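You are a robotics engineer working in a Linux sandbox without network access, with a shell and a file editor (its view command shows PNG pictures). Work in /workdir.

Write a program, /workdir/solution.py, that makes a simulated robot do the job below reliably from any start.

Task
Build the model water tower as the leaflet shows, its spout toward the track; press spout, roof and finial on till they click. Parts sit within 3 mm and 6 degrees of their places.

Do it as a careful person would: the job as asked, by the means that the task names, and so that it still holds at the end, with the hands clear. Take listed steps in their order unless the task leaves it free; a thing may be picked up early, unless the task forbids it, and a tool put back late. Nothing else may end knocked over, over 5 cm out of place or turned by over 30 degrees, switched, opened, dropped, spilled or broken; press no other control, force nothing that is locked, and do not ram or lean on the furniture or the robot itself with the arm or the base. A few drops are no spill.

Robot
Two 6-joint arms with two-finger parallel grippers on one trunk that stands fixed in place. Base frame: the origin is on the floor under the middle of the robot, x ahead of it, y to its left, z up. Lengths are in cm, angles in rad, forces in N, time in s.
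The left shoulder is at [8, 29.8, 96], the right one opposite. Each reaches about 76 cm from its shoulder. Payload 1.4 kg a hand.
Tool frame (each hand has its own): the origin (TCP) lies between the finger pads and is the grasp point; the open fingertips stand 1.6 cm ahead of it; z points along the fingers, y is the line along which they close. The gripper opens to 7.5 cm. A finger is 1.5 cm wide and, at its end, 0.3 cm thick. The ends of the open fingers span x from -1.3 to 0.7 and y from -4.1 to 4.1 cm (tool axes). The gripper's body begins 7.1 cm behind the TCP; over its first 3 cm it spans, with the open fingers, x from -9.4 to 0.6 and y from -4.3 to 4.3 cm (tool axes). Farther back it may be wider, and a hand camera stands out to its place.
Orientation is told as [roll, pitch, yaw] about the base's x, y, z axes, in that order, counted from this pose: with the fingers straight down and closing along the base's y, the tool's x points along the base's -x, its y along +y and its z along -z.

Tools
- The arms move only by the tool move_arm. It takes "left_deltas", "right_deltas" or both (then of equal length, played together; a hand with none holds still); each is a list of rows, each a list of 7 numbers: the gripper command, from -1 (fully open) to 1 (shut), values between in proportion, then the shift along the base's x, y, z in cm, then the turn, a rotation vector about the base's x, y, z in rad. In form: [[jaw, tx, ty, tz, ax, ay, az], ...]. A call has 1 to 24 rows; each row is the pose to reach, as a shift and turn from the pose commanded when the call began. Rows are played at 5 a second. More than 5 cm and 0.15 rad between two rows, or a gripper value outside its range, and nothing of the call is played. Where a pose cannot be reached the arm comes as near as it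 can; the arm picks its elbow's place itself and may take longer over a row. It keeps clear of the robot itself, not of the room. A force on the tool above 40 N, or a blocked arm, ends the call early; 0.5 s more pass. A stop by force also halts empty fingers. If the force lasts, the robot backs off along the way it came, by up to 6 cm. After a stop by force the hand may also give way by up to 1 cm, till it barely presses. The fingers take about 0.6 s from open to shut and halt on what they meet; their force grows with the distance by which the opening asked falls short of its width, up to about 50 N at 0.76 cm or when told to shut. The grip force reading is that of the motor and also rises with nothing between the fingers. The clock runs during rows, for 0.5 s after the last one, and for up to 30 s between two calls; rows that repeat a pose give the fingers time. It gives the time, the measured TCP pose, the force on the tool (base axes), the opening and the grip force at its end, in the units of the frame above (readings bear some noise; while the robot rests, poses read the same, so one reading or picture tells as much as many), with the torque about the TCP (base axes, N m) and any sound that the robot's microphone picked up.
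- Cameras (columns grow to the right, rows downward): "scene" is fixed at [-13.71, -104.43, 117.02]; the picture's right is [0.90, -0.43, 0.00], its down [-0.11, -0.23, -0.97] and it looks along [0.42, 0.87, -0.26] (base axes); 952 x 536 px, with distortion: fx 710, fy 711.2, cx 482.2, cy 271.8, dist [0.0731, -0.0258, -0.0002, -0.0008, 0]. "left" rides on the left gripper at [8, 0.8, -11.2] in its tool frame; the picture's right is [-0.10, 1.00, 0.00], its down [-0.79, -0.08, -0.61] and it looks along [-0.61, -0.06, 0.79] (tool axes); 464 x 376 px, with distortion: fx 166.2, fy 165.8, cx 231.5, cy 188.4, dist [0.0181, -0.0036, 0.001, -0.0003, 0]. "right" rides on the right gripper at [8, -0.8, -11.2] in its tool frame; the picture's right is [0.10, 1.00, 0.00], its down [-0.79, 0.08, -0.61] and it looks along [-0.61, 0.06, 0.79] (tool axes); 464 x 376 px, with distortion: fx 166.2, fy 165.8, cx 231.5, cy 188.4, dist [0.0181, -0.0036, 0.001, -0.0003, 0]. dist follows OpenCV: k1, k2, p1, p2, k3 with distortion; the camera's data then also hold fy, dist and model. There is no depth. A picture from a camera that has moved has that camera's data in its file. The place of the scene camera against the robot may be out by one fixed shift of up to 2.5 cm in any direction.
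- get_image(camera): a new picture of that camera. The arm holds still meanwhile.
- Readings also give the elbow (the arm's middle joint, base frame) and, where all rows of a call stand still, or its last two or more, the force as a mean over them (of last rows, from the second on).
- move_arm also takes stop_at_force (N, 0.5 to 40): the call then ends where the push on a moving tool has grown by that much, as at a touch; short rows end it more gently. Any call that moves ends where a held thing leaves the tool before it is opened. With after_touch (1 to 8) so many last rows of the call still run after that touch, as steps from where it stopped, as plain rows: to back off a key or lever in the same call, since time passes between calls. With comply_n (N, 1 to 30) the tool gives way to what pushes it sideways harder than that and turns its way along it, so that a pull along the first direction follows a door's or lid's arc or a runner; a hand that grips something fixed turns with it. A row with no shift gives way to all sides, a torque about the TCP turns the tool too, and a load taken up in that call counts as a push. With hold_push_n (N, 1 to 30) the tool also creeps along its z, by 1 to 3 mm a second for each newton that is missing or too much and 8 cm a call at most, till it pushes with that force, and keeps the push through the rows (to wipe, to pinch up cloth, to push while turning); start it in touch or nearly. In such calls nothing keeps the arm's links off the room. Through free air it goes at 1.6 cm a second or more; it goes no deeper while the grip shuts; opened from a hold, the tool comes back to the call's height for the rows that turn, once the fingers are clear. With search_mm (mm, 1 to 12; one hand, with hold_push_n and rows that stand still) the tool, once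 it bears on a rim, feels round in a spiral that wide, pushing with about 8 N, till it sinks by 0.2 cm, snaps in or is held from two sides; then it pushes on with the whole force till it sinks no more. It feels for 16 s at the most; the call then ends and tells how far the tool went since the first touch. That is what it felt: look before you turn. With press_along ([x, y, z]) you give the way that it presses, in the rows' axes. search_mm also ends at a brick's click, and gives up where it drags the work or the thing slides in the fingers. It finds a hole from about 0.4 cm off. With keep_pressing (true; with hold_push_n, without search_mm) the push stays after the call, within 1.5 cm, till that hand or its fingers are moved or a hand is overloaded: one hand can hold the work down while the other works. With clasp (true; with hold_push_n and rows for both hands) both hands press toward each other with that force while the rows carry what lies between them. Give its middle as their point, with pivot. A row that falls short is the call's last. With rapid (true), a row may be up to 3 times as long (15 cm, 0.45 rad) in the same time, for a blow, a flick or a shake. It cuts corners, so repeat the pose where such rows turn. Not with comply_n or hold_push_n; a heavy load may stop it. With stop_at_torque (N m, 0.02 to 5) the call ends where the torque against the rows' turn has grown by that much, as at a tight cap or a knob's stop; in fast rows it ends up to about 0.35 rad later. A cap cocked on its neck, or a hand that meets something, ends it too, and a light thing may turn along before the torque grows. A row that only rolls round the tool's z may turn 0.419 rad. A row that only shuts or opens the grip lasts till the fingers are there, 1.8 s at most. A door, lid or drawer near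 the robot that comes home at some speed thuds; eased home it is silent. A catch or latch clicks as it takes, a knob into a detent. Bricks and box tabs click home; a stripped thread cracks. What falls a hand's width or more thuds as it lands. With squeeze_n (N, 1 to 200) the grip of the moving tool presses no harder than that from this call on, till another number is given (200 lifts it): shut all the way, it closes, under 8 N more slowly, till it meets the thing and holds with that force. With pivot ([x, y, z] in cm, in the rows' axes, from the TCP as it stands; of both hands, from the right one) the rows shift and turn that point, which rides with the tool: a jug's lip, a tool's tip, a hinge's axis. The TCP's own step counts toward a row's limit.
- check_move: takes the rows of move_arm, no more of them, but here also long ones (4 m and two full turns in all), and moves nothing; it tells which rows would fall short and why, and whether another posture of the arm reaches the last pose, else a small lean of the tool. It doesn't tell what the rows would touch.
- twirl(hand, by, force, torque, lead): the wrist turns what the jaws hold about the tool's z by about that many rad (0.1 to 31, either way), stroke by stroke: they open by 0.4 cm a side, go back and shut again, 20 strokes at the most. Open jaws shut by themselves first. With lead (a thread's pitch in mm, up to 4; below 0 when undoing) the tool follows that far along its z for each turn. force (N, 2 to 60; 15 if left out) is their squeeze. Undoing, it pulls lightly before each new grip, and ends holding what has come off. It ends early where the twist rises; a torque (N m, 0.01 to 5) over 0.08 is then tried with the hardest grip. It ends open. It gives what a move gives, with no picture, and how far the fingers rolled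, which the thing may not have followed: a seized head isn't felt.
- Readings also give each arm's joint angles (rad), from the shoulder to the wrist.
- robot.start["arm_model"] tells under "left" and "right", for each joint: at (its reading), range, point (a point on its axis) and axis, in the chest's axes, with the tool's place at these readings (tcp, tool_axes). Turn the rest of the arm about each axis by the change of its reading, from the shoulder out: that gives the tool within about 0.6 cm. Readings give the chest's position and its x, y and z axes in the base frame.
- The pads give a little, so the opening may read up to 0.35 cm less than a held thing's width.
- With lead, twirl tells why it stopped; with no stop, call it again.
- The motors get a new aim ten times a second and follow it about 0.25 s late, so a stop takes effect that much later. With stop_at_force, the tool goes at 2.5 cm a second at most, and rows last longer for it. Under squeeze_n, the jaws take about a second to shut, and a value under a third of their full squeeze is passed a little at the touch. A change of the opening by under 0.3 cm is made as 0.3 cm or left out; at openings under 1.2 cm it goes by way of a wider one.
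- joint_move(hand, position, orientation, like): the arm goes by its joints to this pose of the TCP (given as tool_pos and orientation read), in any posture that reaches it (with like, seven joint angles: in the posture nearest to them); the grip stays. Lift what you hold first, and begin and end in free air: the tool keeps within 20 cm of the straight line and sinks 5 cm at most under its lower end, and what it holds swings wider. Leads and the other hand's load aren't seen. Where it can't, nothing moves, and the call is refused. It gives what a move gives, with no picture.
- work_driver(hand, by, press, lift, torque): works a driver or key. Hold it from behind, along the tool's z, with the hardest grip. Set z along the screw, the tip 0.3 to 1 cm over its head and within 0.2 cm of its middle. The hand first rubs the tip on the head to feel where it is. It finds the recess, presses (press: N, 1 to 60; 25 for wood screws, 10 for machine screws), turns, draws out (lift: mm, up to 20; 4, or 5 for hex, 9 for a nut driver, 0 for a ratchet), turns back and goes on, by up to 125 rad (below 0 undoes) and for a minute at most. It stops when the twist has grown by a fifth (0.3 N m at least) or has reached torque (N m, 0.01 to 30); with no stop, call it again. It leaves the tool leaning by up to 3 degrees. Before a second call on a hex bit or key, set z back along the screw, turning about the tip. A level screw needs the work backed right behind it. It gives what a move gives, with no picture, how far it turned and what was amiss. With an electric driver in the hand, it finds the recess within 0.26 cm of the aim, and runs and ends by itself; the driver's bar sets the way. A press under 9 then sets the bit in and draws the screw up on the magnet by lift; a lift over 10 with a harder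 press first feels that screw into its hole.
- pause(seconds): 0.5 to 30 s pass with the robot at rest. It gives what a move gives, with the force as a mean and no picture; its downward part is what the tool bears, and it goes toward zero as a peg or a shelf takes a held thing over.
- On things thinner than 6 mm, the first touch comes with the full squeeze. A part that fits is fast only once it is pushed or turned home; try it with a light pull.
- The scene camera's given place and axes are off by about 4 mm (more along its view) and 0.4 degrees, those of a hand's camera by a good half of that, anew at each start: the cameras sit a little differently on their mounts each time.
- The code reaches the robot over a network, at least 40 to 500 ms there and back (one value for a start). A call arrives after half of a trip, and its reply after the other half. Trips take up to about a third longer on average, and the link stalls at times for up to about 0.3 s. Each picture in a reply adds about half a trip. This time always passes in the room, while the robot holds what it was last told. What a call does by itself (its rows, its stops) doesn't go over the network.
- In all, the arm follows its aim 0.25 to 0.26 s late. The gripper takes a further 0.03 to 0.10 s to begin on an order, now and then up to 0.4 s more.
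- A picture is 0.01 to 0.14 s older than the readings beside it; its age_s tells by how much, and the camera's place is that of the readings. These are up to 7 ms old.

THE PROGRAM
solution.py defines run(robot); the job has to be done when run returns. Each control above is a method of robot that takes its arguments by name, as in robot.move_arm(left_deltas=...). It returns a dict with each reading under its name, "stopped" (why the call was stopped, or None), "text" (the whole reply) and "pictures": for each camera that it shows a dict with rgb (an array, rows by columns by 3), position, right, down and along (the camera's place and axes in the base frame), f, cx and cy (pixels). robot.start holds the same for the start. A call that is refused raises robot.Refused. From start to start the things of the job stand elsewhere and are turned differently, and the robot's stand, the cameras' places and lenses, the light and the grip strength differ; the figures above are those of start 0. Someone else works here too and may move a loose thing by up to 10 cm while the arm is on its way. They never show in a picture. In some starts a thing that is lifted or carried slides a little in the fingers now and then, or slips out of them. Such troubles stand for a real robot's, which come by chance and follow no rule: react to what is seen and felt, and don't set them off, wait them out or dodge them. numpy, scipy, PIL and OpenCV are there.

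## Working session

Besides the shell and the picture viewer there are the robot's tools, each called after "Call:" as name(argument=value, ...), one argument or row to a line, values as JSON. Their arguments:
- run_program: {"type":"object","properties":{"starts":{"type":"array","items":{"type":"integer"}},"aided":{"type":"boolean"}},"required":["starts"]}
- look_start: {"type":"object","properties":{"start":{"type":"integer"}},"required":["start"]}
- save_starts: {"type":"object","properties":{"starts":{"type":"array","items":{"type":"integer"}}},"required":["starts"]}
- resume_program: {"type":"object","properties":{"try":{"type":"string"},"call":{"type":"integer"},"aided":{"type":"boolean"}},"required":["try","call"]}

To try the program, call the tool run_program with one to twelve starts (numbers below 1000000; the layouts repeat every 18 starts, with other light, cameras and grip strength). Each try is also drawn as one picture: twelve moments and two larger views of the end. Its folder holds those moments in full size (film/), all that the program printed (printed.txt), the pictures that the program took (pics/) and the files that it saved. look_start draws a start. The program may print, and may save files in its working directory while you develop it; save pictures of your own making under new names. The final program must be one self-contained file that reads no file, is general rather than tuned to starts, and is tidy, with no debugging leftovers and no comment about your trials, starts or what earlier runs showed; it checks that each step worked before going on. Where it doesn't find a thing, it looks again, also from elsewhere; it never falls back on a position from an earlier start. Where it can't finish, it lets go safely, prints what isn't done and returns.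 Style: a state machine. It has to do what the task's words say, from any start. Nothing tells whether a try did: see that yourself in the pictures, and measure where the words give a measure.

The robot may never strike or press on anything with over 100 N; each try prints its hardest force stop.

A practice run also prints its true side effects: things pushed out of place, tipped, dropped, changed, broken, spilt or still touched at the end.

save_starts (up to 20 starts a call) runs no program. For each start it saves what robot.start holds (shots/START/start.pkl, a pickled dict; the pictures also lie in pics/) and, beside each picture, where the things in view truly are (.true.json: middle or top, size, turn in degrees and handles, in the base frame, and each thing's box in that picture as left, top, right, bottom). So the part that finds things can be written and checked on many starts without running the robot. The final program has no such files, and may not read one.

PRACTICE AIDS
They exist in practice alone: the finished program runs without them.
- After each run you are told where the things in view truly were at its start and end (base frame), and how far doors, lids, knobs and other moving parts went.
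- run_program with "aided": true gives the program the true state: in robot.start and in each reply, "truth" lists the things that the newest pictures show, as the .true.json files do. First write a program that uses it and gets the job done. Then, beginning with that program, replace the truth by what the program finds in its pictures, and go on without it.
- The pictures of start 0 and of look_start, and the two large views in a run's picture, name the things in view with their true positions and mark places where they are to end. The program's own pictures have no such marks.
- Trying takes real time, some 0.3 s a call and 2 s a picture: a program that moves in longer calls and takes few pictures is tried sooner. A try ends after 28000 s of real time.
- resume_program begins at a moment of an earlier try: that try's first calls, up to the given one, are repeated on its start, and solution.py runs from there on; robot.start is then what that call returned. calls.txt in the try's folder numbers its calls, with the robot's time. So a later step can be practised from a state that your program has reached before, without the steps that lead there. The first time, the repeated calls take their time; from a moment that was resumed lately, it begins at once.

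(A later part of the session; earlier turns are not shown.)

```bash
cd /workdir && cat src/i_hands.py
```

```text
from h_find import *

# ----------------------------------------------------------------------------
# The leaflet's steps
# ----------------------------------------------------------------------------
MOST_PRESSES = 4
CAPTURE = 0.085  # about how far off a part still finds its joint
AIMS = np.mgrid[-15:16, -15:16].reshape(2, -1).T * 0.04


class Step:
    """One part goes onto others: its origin comes to lie at point (in their frames), turned as the footing is.

    mouth is how deep the joint is, side where the part comes from, click whether it is pressed on.
    body is the one that has been put there; sat tells that it was seen to sit, checked that this still counts.
    misses are the offsets from the seat at which it missed the joint, watched the cameras that saw that,
    stops the heights read at the latest of them.
    """

    def __init__(self, world, part, onto, point, mouth, side=0.0, click=False):
        self.part, self.point, self.mouth, self.side, self.click = part, np.array(point, float), mouth, side, click
        self.footing, self.bases = world.footing, [body for body in world.bodies if body.part is onto]
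        self.base = self.bases[0] if len(self.bases) == 1 else self.footing
        self.anchors = list(dict.fromkeys(self.bases + [self.footing]))
        self.body, self.sat, self.checked, self.clicked = None, False, False, False
        self.presses, self.misses, self.watched, self.stops = 0, [], [], []

    @property
    def to_press(self):
        return self.click and not self.clicked and self.presses < MOST_PRESSES

    @property
    def done(self):
        return bool(self.body) and self.checked and not self.to_press

    @property
    def seat(self):
        return pose(self.footing.T[:3, :3], np.mean([apply(base.T, self.point) for base in self.bases], 0))

    @property
    def entry(self):
        return self.footing.T[:3, :3] @ [0, self.side, self.mouth + 1.7]

    def offset(self, body):
        """The nudge from the seat to the body, the part's symmetries apart."""
        off = min((gap(self.seat, body.pose @ twin) for twin in self.part.twins), key=lambda off: norm(off[3:]))
        return off * [1, 1, 1, 1, 1, not self.part.round]

    def sits(self, body):
        off, proud = self.offset(body), 0.15 * (self.click and not self.clicked)
        return norm(off[:2]) < 0.3 and -0.3 < off[2] < 0.25 + proud and norm(off[3:]) < 0.1 + proud

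    def chances(self, aims, doubt):
        """How likely the part is to go in at these offsets from the seat. The pictures place the joint with
        about the covariance doubt, but now and then much worse; the older a miss, the less it tells."""
        def near(offsets):
            return np.exp(-0.5 * cdist(np.reshape(offsets, (-1, 2)), AIMS, "sqeuclidean") / CAPTURE ** 2)

        odds = (2 + (AIMS @ np.linalg.inv(doubt) * AIMS).sum(1)) ** -1.7
        weights = 0.97 ** np.arange(len(self.misses), 0, -1)
        return near(aims) @ (odds * (1 - weights[:, None] * near(self.misses)).prod(0))


def leaflet_steps(world):
    return [Step(world, CASING, FOOTING, (0, 0, -0.8), 0.8),
            Step(world, BENT, FOOTING, (0, -2.1, -0.8), 0.8, side=-1.2),
            Step(world, BENT, FOOTING, (0, 2.1, -0.8), 0.8, side=1.2),
            Step(world, PLATFORM, BENT, (0, 0, BENT_HEIGHT), 0.62),
            Step(world, SPOUT, PLATFORM, (0, -3.9, 0.78), 0.87, click=True),
            Step(world, TANK, PLATFORM, (0, 0, 0.78), 0.72, side=0.6),
            Step(world, ROOF, TANK, (0, 0, 4.26), 0.7, click=True),
            Step(world, FINIAL, ROOF, (0, 0, 3.04), 0.46, click=True),
            Step(world, LADDER, FOOTING, (0, 3.7, -0.8), 0.8, side=1.2)]


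# ----------------------------------------------------------------------------
# Taking a part, setting it down, fitting it and pressing it home
# ----------------------------------------------------------------------------
JOINT_STIFFNESS = np.array([300, 355, 320, 15, 15, 12]) * 100.0  # N cm / rad
CLICK_FORCE = 30.0
OVERHANG = np.array([0, -2.5, 0])  # on the edge about which the platform tips under a load on the spout's peg
LOW_RISES = (0.3, 0.55, 0.85)


class Hands(Finder):
    """The moves that touch things. step is the leaflet's step in hand."""

    def __init__(self, robot):
        super().__init__(robot)
        self.steps, self.step = leaflet_steps(self), None

    def hear(self, arm, sound):
        """A snap tells that the nearest part that is to be pressed on has clicked home, a pop that it has come off."""
        steps = [step for step in self.steps
                 if step.click and step.clicked == (sound == "pop") and (step.body or step is self.step)]
        if steps:
            step = min(steps, key=lambda step: norm((step.seat - arm.tool)[:3, 3]))
            step.clicked, step.checked = sound == "snap", False

    def glide(self, arm, command, fastest):
        start = arm.sent
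        self.send(arm, eased(lambda s: between(start, command, s), fastest) + [command])

    def steer(self, arm, T, fastest):
        """Moves the command by as much as the tool lacks of T."""
        self.glide(arm, nudged(arm.sent, gap(arm.tool, T)), fastest)

    def settle(self, arm, command):
        """Comes down to the command from a little above and from one side,
        which takes up the joints' play always the same way."""
        start, above = arm.sent, shifted(command, 0.25 * Z)
        aside = arm.kin.forward(arm.kin.inverse(above) + [0.007, 0, 0, 0, 0, 0])
        rise = above[2, 3] - start[2, 3]
        rows = [shifted(start, rise * s * Z) for s in (0.5, 1) if rise > 0.4]
        rows += eased(lambda s: between(rows[-1] if rows else start, aside, s), 0.8)
        self.send(arm, rows + [aside, above, shifted(command, 0.1 * Z), command, command])

    def unload(self, arm):
        self.glide(arm, shifted(arm.sent, max(arm.read[2, 3] - arm.sent[2, 3], 0) * Z), 0.5)

    def withdraw(self, arm, opening, **options):
        self.set_jaws(arm, opening, **options)
        self.glide(arm, backed(arm.sent, STAND_OFF), 0.7)

    def keep_to(self, hold, tool):
        off = gap(hold.tool, tool)
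        if norm(off[:3]) > 0.7 or norm(off[3:]) > 0.15:
            raise Outdated("the plan for the %s hand is out of date" % hold.arm.name)

    # -- taking and leaving
    def reach(self, body, hold):
        """Brings the open fingers to the hold, steering by the hand's pictures."""
        arm = hold.arm

        def goal():
            return body.pose @ hold.twin @ hold.grip

        def check(look):
            """Gives how far the tool is from the goal; none, if it is nearly there and a touch holds it back."""
            touches = arm.blocked
            if touches:
                self.glide(arm, arm.read, 0.5)
            look([arm], [body])
            self.keep_to(hold, goal())
            away = norm(gap(arm.tool, goal())[:3])
            if touches and away > 0.8:
                raise Trouble("something is in the way of the %s hand" % arm.name)
            return 0 if touches else away

        self.approach(arm, backed(goal(), STAND_OFF), [body], hold.opening)
        self.keep_to(hold, goal())
        self.travel(arm, backed(goal(), STAND_OFF), hold.opening)
        check(self.expect)
        self.straight(arm, backed(goal(), 1.5))
        check(self.look)
        for _ in range(3):
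            self.steer(arm, goal(), 0.6)
            if check(self.look) < 0.12:
                break
        print("  grasp error", gap(arm.tool, goal()))  #DBG

    def grasp(self, body, hold):
        arm = hold.arm
        self.reach(body, hold)
        held, asked = inv(arm.tool) @ body.pose, hold.grip[:3, 1]
        axes = [asked] if body.part.round else [sense * pinch[1] for pinch in body.part.pinches for sense in (1, -1)]
        closing = max(axes, key=asked.dot)
        twist, centred = angle(asked, closing), pose(turn_onto((held @ hold.twin)[:3, :3] @ closing, Y)) @ held
        centred[1, 3] -= apply(centred @ hold.twin, hold.grip[:3, 3])[1]
        self.set_jaws(arm, 0, squeeze_n=15)
        self.set_jaws(arm, 0, squeeze_n=200)
        print("  shut", arm.width, hold.width, arm.force)  #DBG
        if not -0.4 < arm.width - hold.width < 0.2 + twist or arm.width < 0.05:
            self.withdraw(arm, max(hold.opening, arm.width + 0.6))
            self.loosen(body, body.leeway)
            raise Trouble("the fingers did not shut on the %s as they should" % body.name)
        self.put(body, centred, spread([0.12, 0.05, 0.12], [0.02, 0.04, 0.02 + twist / 2]), arm)

    def take(self, body, hold):
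        self.grasp(body, hold)
        body.visited.append(hold.spot.T)
        self.glide(hold.arm, shifted(hold.arm.sent, hold.spot.entry), 0.5)
        self.look([hold.arm], [body])

    def release(self, body, hold):
        self.unload(hold.arm)
        self.let_go(body)
        self.loosen(body, spread(0.08, 0.03))
        self.withdraw(hold.arm, hold.opening)

    def set_down(self, body, hold):
        arm = hold.arm

        def tool(height):
            return shifted(hold.spot.T, height * Z) @ hold.twin @ inv(body.T)

        self.travel(arm, tool(2.5))
        self.look([arm], [body])
        self.keep_to(hold, tool(0))
        self.straight(arm, tool(0.6))
        self.look([arm], [body])
        self.settle(arm, nudged(arm.sent, gap(arm.tool, tool(0.25))))
        self.steer(arm, tool(-0.3), 0.15)
        print("  lowered", gap(arm.sent, arm.read)[:3], arm.force, gap(tool(0), arm.tool))  #DBG
        self.release(body, hold)

    # -- fitting
    def watch(self, arm, step, tools):
        """Brings the other arm's camera to where it best sees the held part over its seat,
        clear of this arm's tool poses to come."""
        other, joints = self.other(arm), [arm.joints(T, -1) for T in tools]
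        room = Room(self, other)
        for q in joints:
            room.add_arm(arm, q, min(arm.width + 1.5, OPEN))
        with self.supposing({arm: (joints[0], arm.width)}):
            cameras = [(arm, arm.camera)] + step.watched
            T = self.viewpoint(room, arm.load, step.anchors, step.seat[:3, 3] + step.mouth * Z, cameras, LOW_RISES)
        if T is None:
            self.park(other)
        else:
            self.travel(other, T, OPEN)

    def look_both(self, arm, bodies):
        return self.expect([self.other(arm), arm], bodies)

    def peck(self, arm, step, free):
        """Lowers the held part, which has so much free way to the joint's mouth; tells whether it went in.
        It must sink deeper than where it was stopped before: about as deep as the joint is, or else visibly."""
        body, hover, level = arm.load, arm.sent, arm.read[2, 3] - free
        for over in (0.15, 0.4, 0.7):
            self.glide(arm, shifted(hover, -(free + over) * Z), 0.5)
            print("     over", over, "sunk %.2f" % (level - arm.read[2, 3]), arm.force)  #DBG
            if level - arm.read[2, 3] > 0.3:
                self.glide(arm, shifted(hover, -(free + step.mouth + 0.3) * Z), 0.4)
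                print("     home sunk %.2f" % (level - arm.read[2, 3]), arm.force, arm.read[2, 3], step.stops)  #DBG
                if np.median(step.stops or np.inf) - arm.read[2, 3] > step.mouth / 4:
                    if level - arm.read[2, 3] > step.mouth - 0.25 - 0.1 * step.click:
                        return True
                    self.loosen(body, spread(0.1, 0.02))
                    self.look_both(arm, step.bases + [body])
                    print("     seen sunk %.2f" % (step.mouth - step.offset(body)[2]))  #DBG
                    if step.offset(body)[2] < 0.58 * step.mouth:
                        return True
                break
        step.stops.append(arm.read[2, 3])
        return False

    def peck_lightly(self, arm, step, free):
        """The same over the platform's overhang, which gives way unfelt: there the pictures tell of a touch."""
        body, platform, hover, level = arm.load, self.platform, arm.sent, self.platform.T
        tipping = carry(platform.centre - apply(level, OVERHANG)) @ np.r_[0, 0, 0, level[:3, 0]]
        for over in np.arange(0.05, step.mouth + 0.2, 0.12):
            self.glide(arm, shifted(hover, -(free + over) * Z), 0.2)
            self.loosen(platform, 0.06 ** 2 * np.outer(tipping, tipping))
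            self.look_both(arm, [platform, body])
            tipped, sunk = gap(level, platform.T)[3:] @ tipping[3:], step.mouth - step.offset(body)[2]
            print("     over %.2f sunk %.2f tipped %.3f" % (over, sunk, tipped), arm.force)  #DBG
            if tipped > 0.05 or sunk > step.mouth - 0.25:
                break
        self.loosen(platform, (0.01 + tipped ** 2) * np.outer(tipping, tipping))
        self.tie(platform, None, level, spread(0.1, [0.01, 0.01, 0.03]))
        return sunk > 0.3

    def fit(self, body, hold, step):
        """Brings the held body over its seat and puts it in."""
        arm, both = hold.arm, step.bases + [body]

        def tool(shift=0 * Z):
            return shifted(step.seat, shift) @ hold.twin @ inv(body.T)

        def above(height, aim=(0, 0)):
            return tool(np.append(aim, step.mouth + height))

        def check():
            self.look_both(arm, both)
            self.keep_to(hold, tool())
            if arm.blocked:
                raise Trouble("the %s meets something above its seat" % body.name)

        def hover(command, last):
            """From the command that was meant for the aim last, gets the part just over a promising place.
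            Gives the corrected command and its aim."""
            info = sum(self.promise(each, each.camera, body, step.anchors, body.pose[:3, 3]) for each in self.arms)
            doubt = np.linalg.inv(info + np.linalg.inv(spread(0.2, 0.05)))[:2, :2] + 0.04 ** 2 * np.eye(2)
            chances = step.chances(AIMS, doubt)
            aim = AIMS[chances.argmax()]
            command = shifted(command, np.append(aim - last, 0))
            for _ in range(5):
                self.settle(arm, command)
                check()
                command = nudged(command, 0.6 * gap(arm.tool, above(0.25, aim)))
                print("  hover", aim, step.offset(body))  #DBG
                if step.chances(step.offset(body)[:2], doubt)[0] > 0.7 * chances.max():
                    break
            return command, aim

        self.sway(0.1)
        self.approach(arm, tool(step.entry), both)
        self.travel(arm, tool(step.entry))
        peck, step.stops = self.peck_lightly if step.part is SPOUT else self.peck, []
        for _ in range(3):
            self.watch(arm, step, [above(0.3), backed(tool(), STAND_OFF)])
            if norm(gap(arm.tool, tool(step.entry))[:3]) > 3:
                self.travel(arm, tool(step.entry))
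            check()
            self.straight(arm, above(0.9))
            check()
            self.settle(arm, nudged(arm.sent, gap(arm.tool, above(0.45))))
            check()
            command, aim = nudged(arm.sent, gap(arm.tool, above(0.25))), np.zeros(2)
            for _ in range(4):
                command, aim = hover(command, aim)
                offset = step.offset(body)
                went_in = peck(arm, step, offset[2] - step.mouth)
                self.loosen(body, spread(0.02, 0.006))
                self.loosen(self.footing, SLID / 100)
                self.sway(0.15)
                if went_in or step.clicked:
                    return
                step.misses.append(offset[:2])
            step.watched = step.watched[-1:] + [(self.other(arm), self.other(arm).camera)]
            self.straight(arm, above(1.2))
            self.loosen(body, spread(0.06, 0.02))
        raise Trouble("the %s does not go in" % body.name)

    def straighten(self, arm, step):
        """With the top of the tower in hand, moves it till the trestle stands upright."""
        self.unload(arm)
        for _ in range(3):
            self.look([self.other(arm), arm], [self.platform] + step.bases)
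            print("  lean %.2f" % self.lean)  #DBG
            if abs(self.lean) < 0.15:
                break
            self.glide(arm, shifted(arm.sent, -self.lean * self.footing.T[:3, 1]), 0.15)
            self.sway(self.lean)

    # -- pressing
    def bear(self, arm, point):
        """Bears straight down at point, harder and harder, till a click is heard; then eases off the same way.
        Each joint is commanded as far beyond its place as it gives under that force."""
        start = arm.read

        def command(force):
            q = arm.kin.inverse(shifted(start, min(arm.read[2, 3] - start[2, 3], 0) * Z))
            points, axes, _ = arm.chain(q)
            return arm.kin.forward(q - force * np.cross(axes, point - points)[:, 2] / JOINT_STIFFNESS)

        commands = []
        for force in np.arange(4, CLICK_FORCE + 4, 4):
            commands.append(command(force))
            self.glide(arm, commands[-1], 0.4)
            drift = gap(start, arm.read)
            print("     bear", arm.name, force, arm.force, drift)  #DBG
            if self.step.clicked or arm.force[2] > CLICK_FORCE or norm(drift[:2]) > 0.7 or drift[2] < -2:
                break
        self.send(arm, commands[::-1] + commands[:1])
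        self.sway(0.2)

    def pinch_home(self, body, hold):
        """Shuts the fingers on the body and what it stands on, harder and harder, till a click is heard.
        The click fixes its turn on the peg, so while it is askew it only gets a light pinch, which rights it."""
        self.reach(body, hold)
        for _ in range(4):
            print("     askew %.3f" % self.step.offset(body)[5])  #DBG
            if abs(self.step.offset(body)[5]) < 0.05 or self.step.clicked:
                break
            self.set_jaws(hold.arm, 0, squeeze_n=4)
            self.withdraw(hold.arm, hold.opening, squeeze_n=200)
            self.loosen(body, spread(0.08, 0.06))
            self.reach(body, hold)
        for squeeze in (12, 25, 45):
            if not self.step.clicked:
                self.set_jaws(hold.arm, 0, squeeze_n=squeeze)
                print("     pinch", squeeze, hold.arm.width, hold.arm.force)  #DBG
        self.withdraw(hold.arm, hold.opening, squeeze_n=200)
        self.sway(0.3)
```

```bash
cd /workdir && cat src/k_job.py src/head.txt
```

```text
from i_hands import *
from enum import Enum
from functools import partial

# ----------------------------------------------------------------------------
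# The state machine
# ----------------------------------------------------------------------------
State = Enum("State", "SURVEY CHOOSE INSPECT PLAN TAKE EXAMINE SET_DOWN FIT REGRIP PRESS RELEASE CHECK RECOVER FINISH")
MOST_TROUBLES = 16
TABLE_AREA = (22, -48), (85, 52)


def search_order(body):
    """What is plugged in comes first, then the loose parts by how much they show: each explains away its pixels."""
    return not body.base, -body.shape.radius * (0.7 if body.part is CASING else 1)


class Builder(Hands):
    """Each state has a method of its name that does its work and gives the next state.

    body is the part that is worked on, hold the grip that the next state uses;
    unsure tells that it could not be made out how the body sits in the fingers,
    again that the latest trouble is the same as the one before.
    """

    def __init__(self, robot):
        super().__init__(robot)
        self.body = self.hold = self.trouble = None
        self.troubles = self.surveys = self.straightenings = 0
        self.unsure = self.again = False

    def build(self, state=State.SURVEY):
        while state:
            self.entering(state)  #DBG
            try:
                state = getattr(self, "on_" + state.name.lower())()
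            except Exception as trouble:
                print("%s: %s" % (state.name.lower(), trouble))
                isinstance(trouble, Trouble) or print("CRASH " + traceback.format_exc())  #DBG
                if self.hold and (type(trouble) is Trouble or state in (State.TAKE, State.REGRIP)):
                    self.body.failed.append(self.hold)
                self.trouble, self.again = trouble, str(trouble) == str(self.trouble)
                self.troubles += 0.5 if isinstance(trouble, Outdated) else 1
                state = State.RECOVER if self.troubles <= MOST_TROUBLES else State.FINISH

    # -- finding things
    def on_survey(self):
        """Looks the whole table over and finds what is not where it was believed to be."""
        views = []
        if not self.surveys:
            for arm in self.arms:
                views.append(self.photograph(arm))
                self.measure_fingers(views[-1])
        self.surveys += 1
        views += self.overview(self.surveys > 1)
        unseen = [body for body in self.landmarks + [self.leaflet] if not self.review(body, views, TABLE_AREA)]
        for view, body in itertools.product(views, self.landmarks):
            if body not in unseen:
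                self.measure(view, body)
        if unseen and unseen[0] in self.landmarks:
            raise Missing(unseen[0])
        right, left = self.trestle_rack.T[1, 3], self.tank_rack.T[1, 3]
        self.wall = left + 31
        for body in self.parts:
            if body.T is None and not self.step and self.slots(body):
                self.plug(body, self.trestle_rack, self.slots(body)[0], IN_SLOT)
        for body in sorted(self.parts, key=search_order):
            if body.base and not body.holder:
                if self.absent(self.glance(body, views), body) and not (body.part is CASING and self.platform.base):
                    self.doubt([body])
            elif not body.holder and not self.review(body, views, ((20, right - 18), (68, left + 22))):
                body.T = None
        return State.SURVEY if self.surveys == 1 and len(self.known()) < len(self.bodies) else State.CHOOSE

    def doubt(self, bodies):
        """Those of the bodies that are built in have to be checked again."""
        for step in self.steps:
            step.checked &= step.body not in bodies

    def glance(self, body, views):
        """Follows the body in the nearest of the views, and gives these."""
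        near = sorted(views, key=lambda view: norm(view.T[:3, 3] - body.centre))[:4]
        self.follow(near, body)
        print("      review", body.name, " ".join("%.2f/%.0f%s" % (f.match, f.count, "" if f.good else "!") for f in [view.fits[body] for view in near]))  #DBG
        return near

    def review(self, body, views, area):
        """Checks that the body is where it was; if not, looks for it, and takes what is plugged into it along.
        Tells whether its place is known."""
        gone = body.T is None
        if not gone:
            near = self.glance(body, views)
            match, gone = overall([view.fits[body] for view in near]), self.absent(near, body)
            if not gone and (body.base or match > (0.55 if body.part.pinches else 0.45)):
                return True
        before, riders = self.snapshot(), [(rider, inv(body.T) @ rider.T) for rider in self.stack(body)[1:]]
        for rider, _ in riders:
            rider.T = None
        due = body is self.body and all(base.T is not None for base in self.step.bases)
        if not self.locate(body, views, area, self.slots(body) + ([self.step.seat] if due else [])):
            self.restore(before)
            return not gone or bool(riders) and bool(body.part.pinches)
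        for rider, T in riders:
            self.plug(rider, rider.base, body.T @ T, spread(0.05, 0.01))
        return True

    def on_choose(self):
        """Picks the first step that is not done, the body for it, and what it needs."""
        self.hold = None
        for step in self.steps:
            if step.body and not step.body.base:
                step.body, step.sat, step.clicked = None, False, False
        step = next((step for step in self.steps if not step.done), None)
        if step is None:
            if abs(self.lean) < 0.22 or self.straightenings == 3:
                return State.FINISH
            self.straightenings += 1
            step = max(self.steps, key=lambda step: step.seat[2, 3])
        held = next((arm.load for arm in self.arms if arm.load), None)
        spare = [body for body in self.parts if body.part is step.part and all(body is not s.body for s in self.steps)]
        self.step, self.body = step, held or step.body or min(spare, key=lambda body: body.T is None)
        if step.body and not step.checked:
            self.body = step.body
            return State.CHECK
        if self.body.T is None:
            raise Missing(self.body)
        return State.EXAMINE if held else State.REGRIP if step.body else State.INSPECT

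    def on_inspect(self):
        """Takes a close look at the body and its neighbours, with the hand above it in case it is moved."""
        body, views, believed = self.body, [], self.body.centre
        floor = TABLE_Z if body.base else apply(body.T, body.shape.vertices)[:, 2].max() - 1
        for _ in range(2):
            views.append(self.close_view(body, views, (0.75, 1.05), floor=floor))
        area = believed[:2] - body.shape.radius - 2, believed[:2] + body.shape.radius + 2
        near_seat = norm(believed - apply(self.step.seat, body.shape.centre)) < 2
        if not (self.review(body, views, area) if body.base else
                self.locate(body, views, area, [self.step.seat] * int(near_seat))):
            body.T, body.base = None, None
            body.decoys.append(believed)
            raise Missing(body)
        if norm(body.centre - believed) > 2.5:
            raise Outdated("the %s has moved" % body.name)
        if self.step.sits(body):
            return self.count_in(body)
        slot = next((slot for slot in self.slots(body) if body.part.alike(body.T, slot)), None)
        if slot is not None:
            body.base = self.trestle_rack
        elif not body.base:
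            self.rest(body)
        for other in self.known([body]):
            if other in self.parts and not other.base and norm(other.centre - body.centre) < 12:
                self.follow(views, other)
        if body.part is CASING:
            self.tell_ends(body, views)
        return State.PLAN

    def tell_ends(self, casing, views):
        """Looks at the casing from more sides till it is clear which end is its foot."""
        evidence = sum(self.siding(view, casing) for view in views)
        rises = (0.3, 0.5) if abs(casing.T[2, 2]) > 0.7 else (1.0, 1.3)
        while abs(evidence) < 1 and len(views) < 6:
            views.append(self.close_view(casing, views[-2:], rises, [casing]))
            evidence += self.siding(views[-1], casing)
        print("      upright", evidence, casing.T[:3, 2])  #DBG
        if evidence + 0.4 * casing.T[2, 2] < 0:
            self.reframe(casing, pose(rot(np.pi * X), casing.shape.high[2] * Z))

    # -- moving a part
    def on_plan(self):
        """Finds the holds that bring the body to its seat, or else to a free place."""
        body, step, self.hold = self.body, self.step, None
        plan = Plan(self, body, grips_of(body.part))
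        holds = plan.to_seat(step.seat, step.entry) if body.part is step.part and not self.unsure else None
        self.unsure = False
        direct = bool(holds) and len(holds) == 2
        if holds is None:
            holds, self.troubles = plan.to_station(), self.troubles + 1
        if holds is None and not body.holder:
            holds = Plan(self, body, twisted_grips(body.part)).in_place()
        if holds is None or self.troubles > MOST_TROUBLES:
            raise Trouble("there is no way to move the %s" % body.name)
        print("   plan", [(h.arm.name, h.tool[:3, 3].round(1), h.tool[:3, 2].round(2), float(h.width), h.opening and float(h.opening)) for h in holds], getattr(plan, "cost", None))  #DBG
        self.hold = holds[bool(body.holder)]
        return State.TAKE if not body.holder else State.FIT if direct else State.SET_DOWN

    def on_take(self):
        self.take(self.body, self.hold)
        doubt = math.sqrt(self.cov.diagonal()[self.body.slot[:3]].sum())
        return State.EXAMINE if doubt > 0.16 else State.PLAN

    def on_examine(self):
        """Finds out, with the other hand's camera, how the body sits in the fingers."""
        body, arm = self.body, self.body.holder
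        self.hold_up(arm)
        views = self.look([arm])
        with suppress(Trouble):
            for _ in range(2):
                views.append(self.close_view(body, views, (0.45, 0.75, 1.05)))
        if not body.holder:
            raise Missing(body)
        self.loosen(body, SLIPPED)
        self.unsure = not self.locate_held(body, views)
        return State.PLAN

    def on_set_down(self):
        self.troubles += 0.25
        self.set_down(self.body, self.hold)
        return State.CHOOSE

    def on_fit(self):
        step, body = self.step, self.body
        self.fit(body, self.hold, step)
        step.body, step.checked, body.base = body, False, step.base
        steep = self.hold.arm.tool[2, 2] < -0.8 and step.part is not SPOUT
        return State.PRESS if step.to_press and steep else State.RELEASE

    def on_regrip(self):
        """Takes hold of a fitted body from above."""
        self.sway(0.1)
        holds = Plan(self, self.body, press_grips(self.body.part), 0 * Z).in_place()
        if holds is None:
            self.step.presses += 1
            raise Trouble("there is no way to press the %s" % self.body.name)
        self.hold = holds[0]
        print("   plan", [(h.arm.name, h.tool[:3, 3].round(1), h.tool[:3, 2].round(2), h.width, h.opening) for h in holds[:1]])  #DBG
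        if self.body.part is not SPOUT:
            self.grasp(self.body, self.hold)
            self.body.base = self.step.base
        return State.PRESS

    def on_press(self):
        step, body = self.step, self.body
        step.checked = False
        if body.holder:
            self.bear(body.holder, body.centre)
        else:
            self.pinch_home(body, self.hold)
        self.loosen(body, spread([0.05, 0.05, 0.1], 0.01))
        step.presses += 1
        if not step.clicked:
            body.failed.append(self.hold)
        return State.RELEASE if body.holder else State.CHECK

    def on_release(self):
        if self.platform.base and self.body.part is not LADDER:
            self.straighten(self.hold.arm, self.step)
        self.release(self.body, self.hold)
        self.sway(0.15)
        return State.CHECK

    def on_check(self):
        """Looks whether the body sits in its seat; if it does not, it counts as loose again."""
        step, body, self.hold = self.step, self.body, None
        focus = [self.platform] * bool(self.platform.base) + step.bases + [body]
        near = [arm for arm in self.arms if norm(arm.camera[:3, 3] - body.centre) < 30]
        views = self.look(near, focus) if near else []
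        print("  check", step.offset(body), "lean %.2f" % self.lean)  #DBG
        while len(views) < 2 or len(views) < 5 and not (seen(views, body) and step.sits(body)):
            self.loosen(body, ROCKED * (len(views) > 1))
            views.append(self.close_view(body, views[-2:], LOW_RISES, focus, step.anchors))
            print("  check", step.offset(body), "lean %.2f" % self.lean)  #DBG
        if self.absent(views, body) if step.sat else not seen(views, body):
            body.base = None
            raise Missing(body)
        if not step.sits(body) and not step.clicked:
            body.base = None
            raise Trouble("the %s does not sit in its place" % body.name)
        return self.count_in(body)

    def count_in(self, body):
        step = self.step
        step.body, step.sat, step.checked, body.base = body, True, True, step.base
        play = spread([0.05, 0.05, 0.12], 0.1 if body.part is SPOUT else 0.03)
        self.tie(body, step.base, nudged(body.T, -step.offset(body)), play)
        return State.CHOOSE

    # -- when things go wrong, and the end
    def free_hands(self):
        """Eases both hands off, lets go of what is fitted, and gets them out of whatever they are near."""
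        for arm in sorted(self.arms, key=lambda arm: not arm.load):
            near = Room(self, arm, [arm.load]).clearance(arm.q, arm.width, self.load_of(arm)) < 0.8
            if near or norm(gap(arm.sent, arm.read)[:3]) > 0.5:
                self.glide(arm, arm.read, 0.5)
            if arm.load and arm.load.base:
                opening = arm.width + 0.8
                self.let_go(arm.load)
                self.withdraw(arm, opening)
            elif near and arm.load:
                self.glide(arm, shifted(arm.sent, 1.5 * Z), 0.5)
            elif near:
                self.withdraw(arm, arm.width + 0.6)

    def on_recover(self):
        self.hold, missing = None, isinstance(self.trouble, Missing)
        if self.step and not isinstance(self.trouble, Outdated):
            touched = any(norm(arm.tool[:3, 3] - self.step.seat[:3, 3]) < 14 for arm in self.arms)
            if touched:
                self.doubt(self.step.bases + [self.body])
                self.sway(0.2)
        self.free_hands()
        for arm in self.arms * self.again:
            with suppress(Trouble):
                self.park(arm)
        return State.SURVEY if missing or not self.step else State.CHOOSE

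    def on_finish(self):
        """Sets down what a hand still holds, takes both hands clear, and tells what is not done."""
        actions = [partial(act, arm) for act in (self.put_away, self.park) for arm in self.arms]
        for action in [self.free_hands] + actions:
            try:
                action()
            except Exception as trouble:
                print("finish: %s" % trouble)
        undone = [step.part.name + (" (no click heard)" if step.done else "") for step in self.steps
                  if not step.done or step.click and not step.clicked]
        print("not done: " + ", ".join(undone) if undone else "the water tower is built")

    def put_away(self, arm):
        holds = arm.load and Plan(self, arm.load, grips_of(arm.load.part)).to_station()
        if holds:
            self.set_down(arm.load, holds[1])


def run(robot):
    Builder(robot).build()
"""Builds the model water tower with two arms, guided by the cameras on the hands.

The readings of the arms are some millimetres off, far more than the joints of the kit allow. So the program keeps
shape models of all parts, fits their edges to each picture, and feeds the fits to one Kalman filter that estimates
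the poses of the parts together with the errors of both arms. A state machine (Builder, at the end) goes through
the leaflet's steps: find the part, plan the grips, take it, fit it, press it home, check it, recover if need be.
"""
```

```bash
cd /workdir && cp -r src src_bak10 && python dev/build.py && python dev/build.py final out=/workdir/tmp/final.py && python dev/lint.py tmp/final.py; wc -l solution.py tmp/final.py
```

```text
unused def run 2790
unused arg hear arm 1386
unused arg hear sound 1386
  2952 solution.py
  2791 tmp/final.py
  5743 total
```

Call:
run_program(
  starts=[115,113,114],
  aided=true,
)

```text
start 115: the program ran to its end; ended at 1623 s after 965 calls; force stops 0; side effects: none; picture: runs/040_start115/film.png
truly, at the start (base frame, cm): water tower footing middle [34.5, 0.5, 73.0], turned -66.0 degrees; frost casing middle [37.9, -23.9, 76.1], turned -62.0 degrees; trestle bent middle [33.4, -18.7, 76.6], turned -86.0 degrees; trestle bent middle [43.3, -18.1, 76.6], turned -86.0 degrees; tank platform middle [27.4, 30.4, 74.1], turned -81.0 degrees; water tank middle [49.9, 33.3, 74.9], turned 169.0 degrees; tower ladder middle [44.0, -28.0, 79.2], turned -86.0 degrees; water spout middle [36.0, 15.6, 73.2], turned -116.0 degrees; tank roof middle [48.9, 15.7, 74.2], turned -23.0 degrees; roof finial middle [37.7, 36.6, 72.6], turned 23.0 degrees; trestle parts rack middle [38.7, -22.9, 72.8], turned -86.0 degrees; tank parts rack middle [37.5, 26.0, 72.8], turned -90.0 degrees; water tower leaflet middle [65.7, 8.9, 85.3], turned -85.0 degrees
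truly, at the end (base frame, cm): water tower footing middle [34.5, 0.5, 73.0], turned -66.0 degrees; frost casing middle [36.1, 1.2, 76.7], turned -156.0 degrees; trestle bent middle [38.1, 2.1, 77.0], turned -66.0 degrees; trestle bent middle [34.2, 0.3, 77.0], turned -66.0 degrees; tank platform middle [35.8, 0.7, 81.6], turned -68.0 degrees; water tank middle [36.4, 0.9, 84.1], turned -139.0 degrees; tower ladder middle [39.5, 2.7, 79.6], turned -66.0 degrees; water spout middle [31.4, -1.0, 83.2], turned -71.0 degrees; tank roof middle [36.4, 0.9, 87.8], turned 92.0 degrees; roof finial middle [36.4, 0.9, 90.0], turned 144.0 degrees; tank parts rack middle [37.5, 26.1, 72.8], turned -90.0 degrees; trestle parts rack middle [38.7, -22.9, 72.8], turned -86.0 degrees
#185 take: the platform is not where it was
#250 inspect: the platform is not where it was
#461 press: the plan for the right hand is out of date
#492 press: the plan for the right hand is out of date
#627 fit: the finial has slid in the fingers
#644 fit: the finial has slid in the fingers
#697 fit: the finial has slid in the fingers
#744 fit: the finial has slid in the fingers
#833 fit: the plan for the left hand is out of date
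#921 examine: there is no clear way for the left arm
#965 the water tower is built

start 113: the program ran to its end; ended at 1132 s after 650 calls; force stops 0; side effects: none; picture: runs/040_start113/film.png
truly, at the start (base frame, cm): water tower footing middle [53.0, 9.9, 73.0], turned -173.0 degrees; frost casing middle [56.2, -20.8, 73.0], turned 100.0 degrees; trestle bent middle [35.7, -13.9, 76.6], turned -89.0 degrees; trestle bent middle [45.7, -13.7, 76.6], turned -89.0 degrees; tank platform middle [32.4, 37.6, 74.4], turned 132.0 degrees; water tank middle [48.6, 37.2, 75.1], turned 179.0 degrees; tower ladder middle [45.9, -23.7, 79.2], turned -89.0 degrees; water spout middle [34.5, 28.5, 73.2], turned -61.0 degrees; tank roof middle [31.1, 20.4, 74.2], turned 10.0 degrees; roof finial middle [38.1, 20.4, 72.6], turned -73.0 degrees; tank parts rack middle [39.9, 30.9, 72.8], turned -89.0 degrees; trestle parts rack middle [40.8, -18.3, 72.8], turned -89.0 degrees
truly, at the end (base frame, cm): water tower footing middle [53.0, 9.9, 73.0], turned -173.0 degrees; frost casing middle [53.3, 8.2, 76.7], turned 97.0 degrees; trestle bent middle [53.5, 6.0, 77.0], turned -172.0 degrees; trestle bent middle [53.0, 10.2, 77.0], turned -173.0 degrees; tank platform middle [53.1, 8.9, 81.0], turned -173.0 degrees; water tank middle [53.2, 8.2, 83.5], turned 155.0 degrees; tower ladder middle [53.7, 4.5, 79.6], turned 7.0 degrees; water spout middle [52.4, 13.5, 82.6], turned -169.0 degrees; tank roof middle [53.2, 8.2, 87.2], turned 126.0 degrees; roof finial middle [53.2, 8.2, 89.4], turned 16.0 degrees; tank parts rack middle [39.9, 30.9, 72.8], turned -89.0 degrees; trestle parts rack middle [40.8, -18.3, 72.8], turned -89.0 degrees
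#510 inspect: the finial has moved
#650 the water tower is built

start 114: the program ran to its end; ended at 1005 s after 619 calls; force stops 0; side effects: none; picture: runs/040_start114/film.png
truly, at the start (base frame, cm): water tower footing middle [47.3, 8.7, 73.0], turned -10.0 degrees; frost casing middle [40.0, -19.6, 76.1], turned 75.0 degrees; trestle bent middle [43.5, -13.3, 76.6], turned -92.0 degrees; trestle bent middle [53.5, -13.6, 76.6], turned -92.0 degrees; tank platform middle [31.0, 40.2, 73.4], turned 146.0 degrees; water tank middle [51.9, 41.5, 75.0], turned 57.0 degrees; tower ladder middle [53.2, -23.6, 79.2], turned -92.0 degrees; water spout middle [36.0, 24.0, 73.2], turned 106.0 degrees; tank roof middle [54.4, 26.1, 74.2], turned 161.0 degrees; roof finial middle [45.8, 37.4, 73.2], turned 114.0 degrees; tank parts rack middle [42.5, 31.0, 72.8], turned -90.0 degrees; trestle parts rack middle [48.4, -17.9, 72.8], turned -92.0 degrees
truly, at the end (base frame, cm): water tower footing middle [47.3, 8.7, 73.0], turned -10.0 degrees; frost casing middle [47.7, 10.5, 76.7], turned 79.0 degrees; trestle bent middle [48.1, 12.5, 77.0], turned 170.0 degrees; trestle bent middle [47.3, 8.4, 77.0], turned -10.0 degrees; tank platform middle [47.5, 9.7, 81.0], turned -10.0 degrees; water tank middle [47.6, 10.4, 83.5], turned 11.0 degrees; tower ladder middle [48.3, 14.1, 79.6], turned -11.0 degrees; water spout middle [46.6, 5.1, 82.6], turned -13.0 degrees; tank roof middle [47.6, 10.4, 87.2], turned 104.0 degrees; roof finial middle [47.6, 10.4, 89.4], turned -148.0 degrees; tank parts rack middle [42.5, 31.0, 72.8], turned -90.0 degrees; trestle parts rack middle [48.4, -17.9, 72.8], turned -92.0 degrees
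#619 the water tower is built
```

```bash
cd /workdir && ls runs/040_start115 && grep -n "^#\|check\|lean\|state\|==" runs/040_start115/printed.txt | head -150
```

```text
calls.txt
ck0000.pkl
ck0020.pkl
ck0031.pkl
ck0043.pkl
ck0062.pkl
ck0065.pkl
ck0067.pkl
ck0073.pkl
ck0086.pkl
ck0106.pkl
ck0109.pkl
ck0111.pkl
ck0119.pkl
ck0132.pkl
ck0173.pkl
ck0176.pkl
ck0178.pkl
ck0183.pkl
ck0185.pkl
ck0203.pkl
ck0210.pkl
ck0215.pkl
ck0223.pkl
ck0234.pkl
ck0244.pkl
ck0250.pkl
ck0251.pkl
ck0268.pkl
ck0274.pkl
ck0285.pkl
ck0312.pkl
ck0318.pkl
ck0320.pkl
ck0326.pkl
ck0340.pkl
ck0346.pkl
ck0355.pkl
ck0359.pkl
ck0375.pkl
ck0414.pkl
ck0423.pkl
ck0425.pkl
ck0443.pkl
ck0449.pkl
ck0461.pkl
ck0464.pkl
ck0469.pkl
ck0492.pkl
ck0496.pkl
ck0503.pkl
ck0508.pkl
ck0522.pkl
ck0546.pkl
ck0558.pkl
ck0560.pkl
ck0566.pkl
ck0577.pkl
ck0596.pkl
ck0601.pkl
ck0607.pkl
ck0609.pkl
ck0615.pkl
ck0625.pkl
ck0627.pkl
ck0629.pkl
ck0636.pkl
ck0644.pkl
ck0649.pkl
ck0655.pkl
ck0662.pkl
ck0672.pkl
ck0678.pkl
ck0694.pkl
ck0697.pkl
ck0698.pkl
ck0704.pkl
ck0711.pkl
ck0722.pkl
ck0728.pkl
ck0741.pkl
ck0744.pkl
ck0745.pkl
ck0751.pkl
ck0759.pkl
ck0769.pkl
ck0773.pkl
ck0783.pkl
ck0790.pkl
ck0833.pkl
ck0835.pkl
ck0841.pkl
ck0858.pkl
ck0870.pkl
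ck0872.pkl
ck0883.pkl
ck0888.pkl
ck0894.pkl
ck0898.pkl
ck0904.pkl
ck0919.pkl
ck0921.pkl
ck0926.pkl
ck0935.pkl
ck0957.pkl
ck0960.pkl
ck0962.pkl
film
film.png
log.txt
o
pics
printed.txt
solution.py
truth.pkl
1:#185 take: the platform is not where it was
2:#250 inspect: the platform is not where it was
3:#461 press: the plan for the right hand is out of date
4:#492 press: the plan for the right hand is out of date
5:#627 fit: the finial has slid in the fingers
6:#644 fit: the finial has slid in the fingers
7:#697 fit: the finial has slid in the fingers
8:#744 fit: the finial has slid in the fingers
9:#833 fit: the plan for the left hand is out of date
10:#921 examine: there is no clear way for the left arm
11:#965 the water tower is built
```

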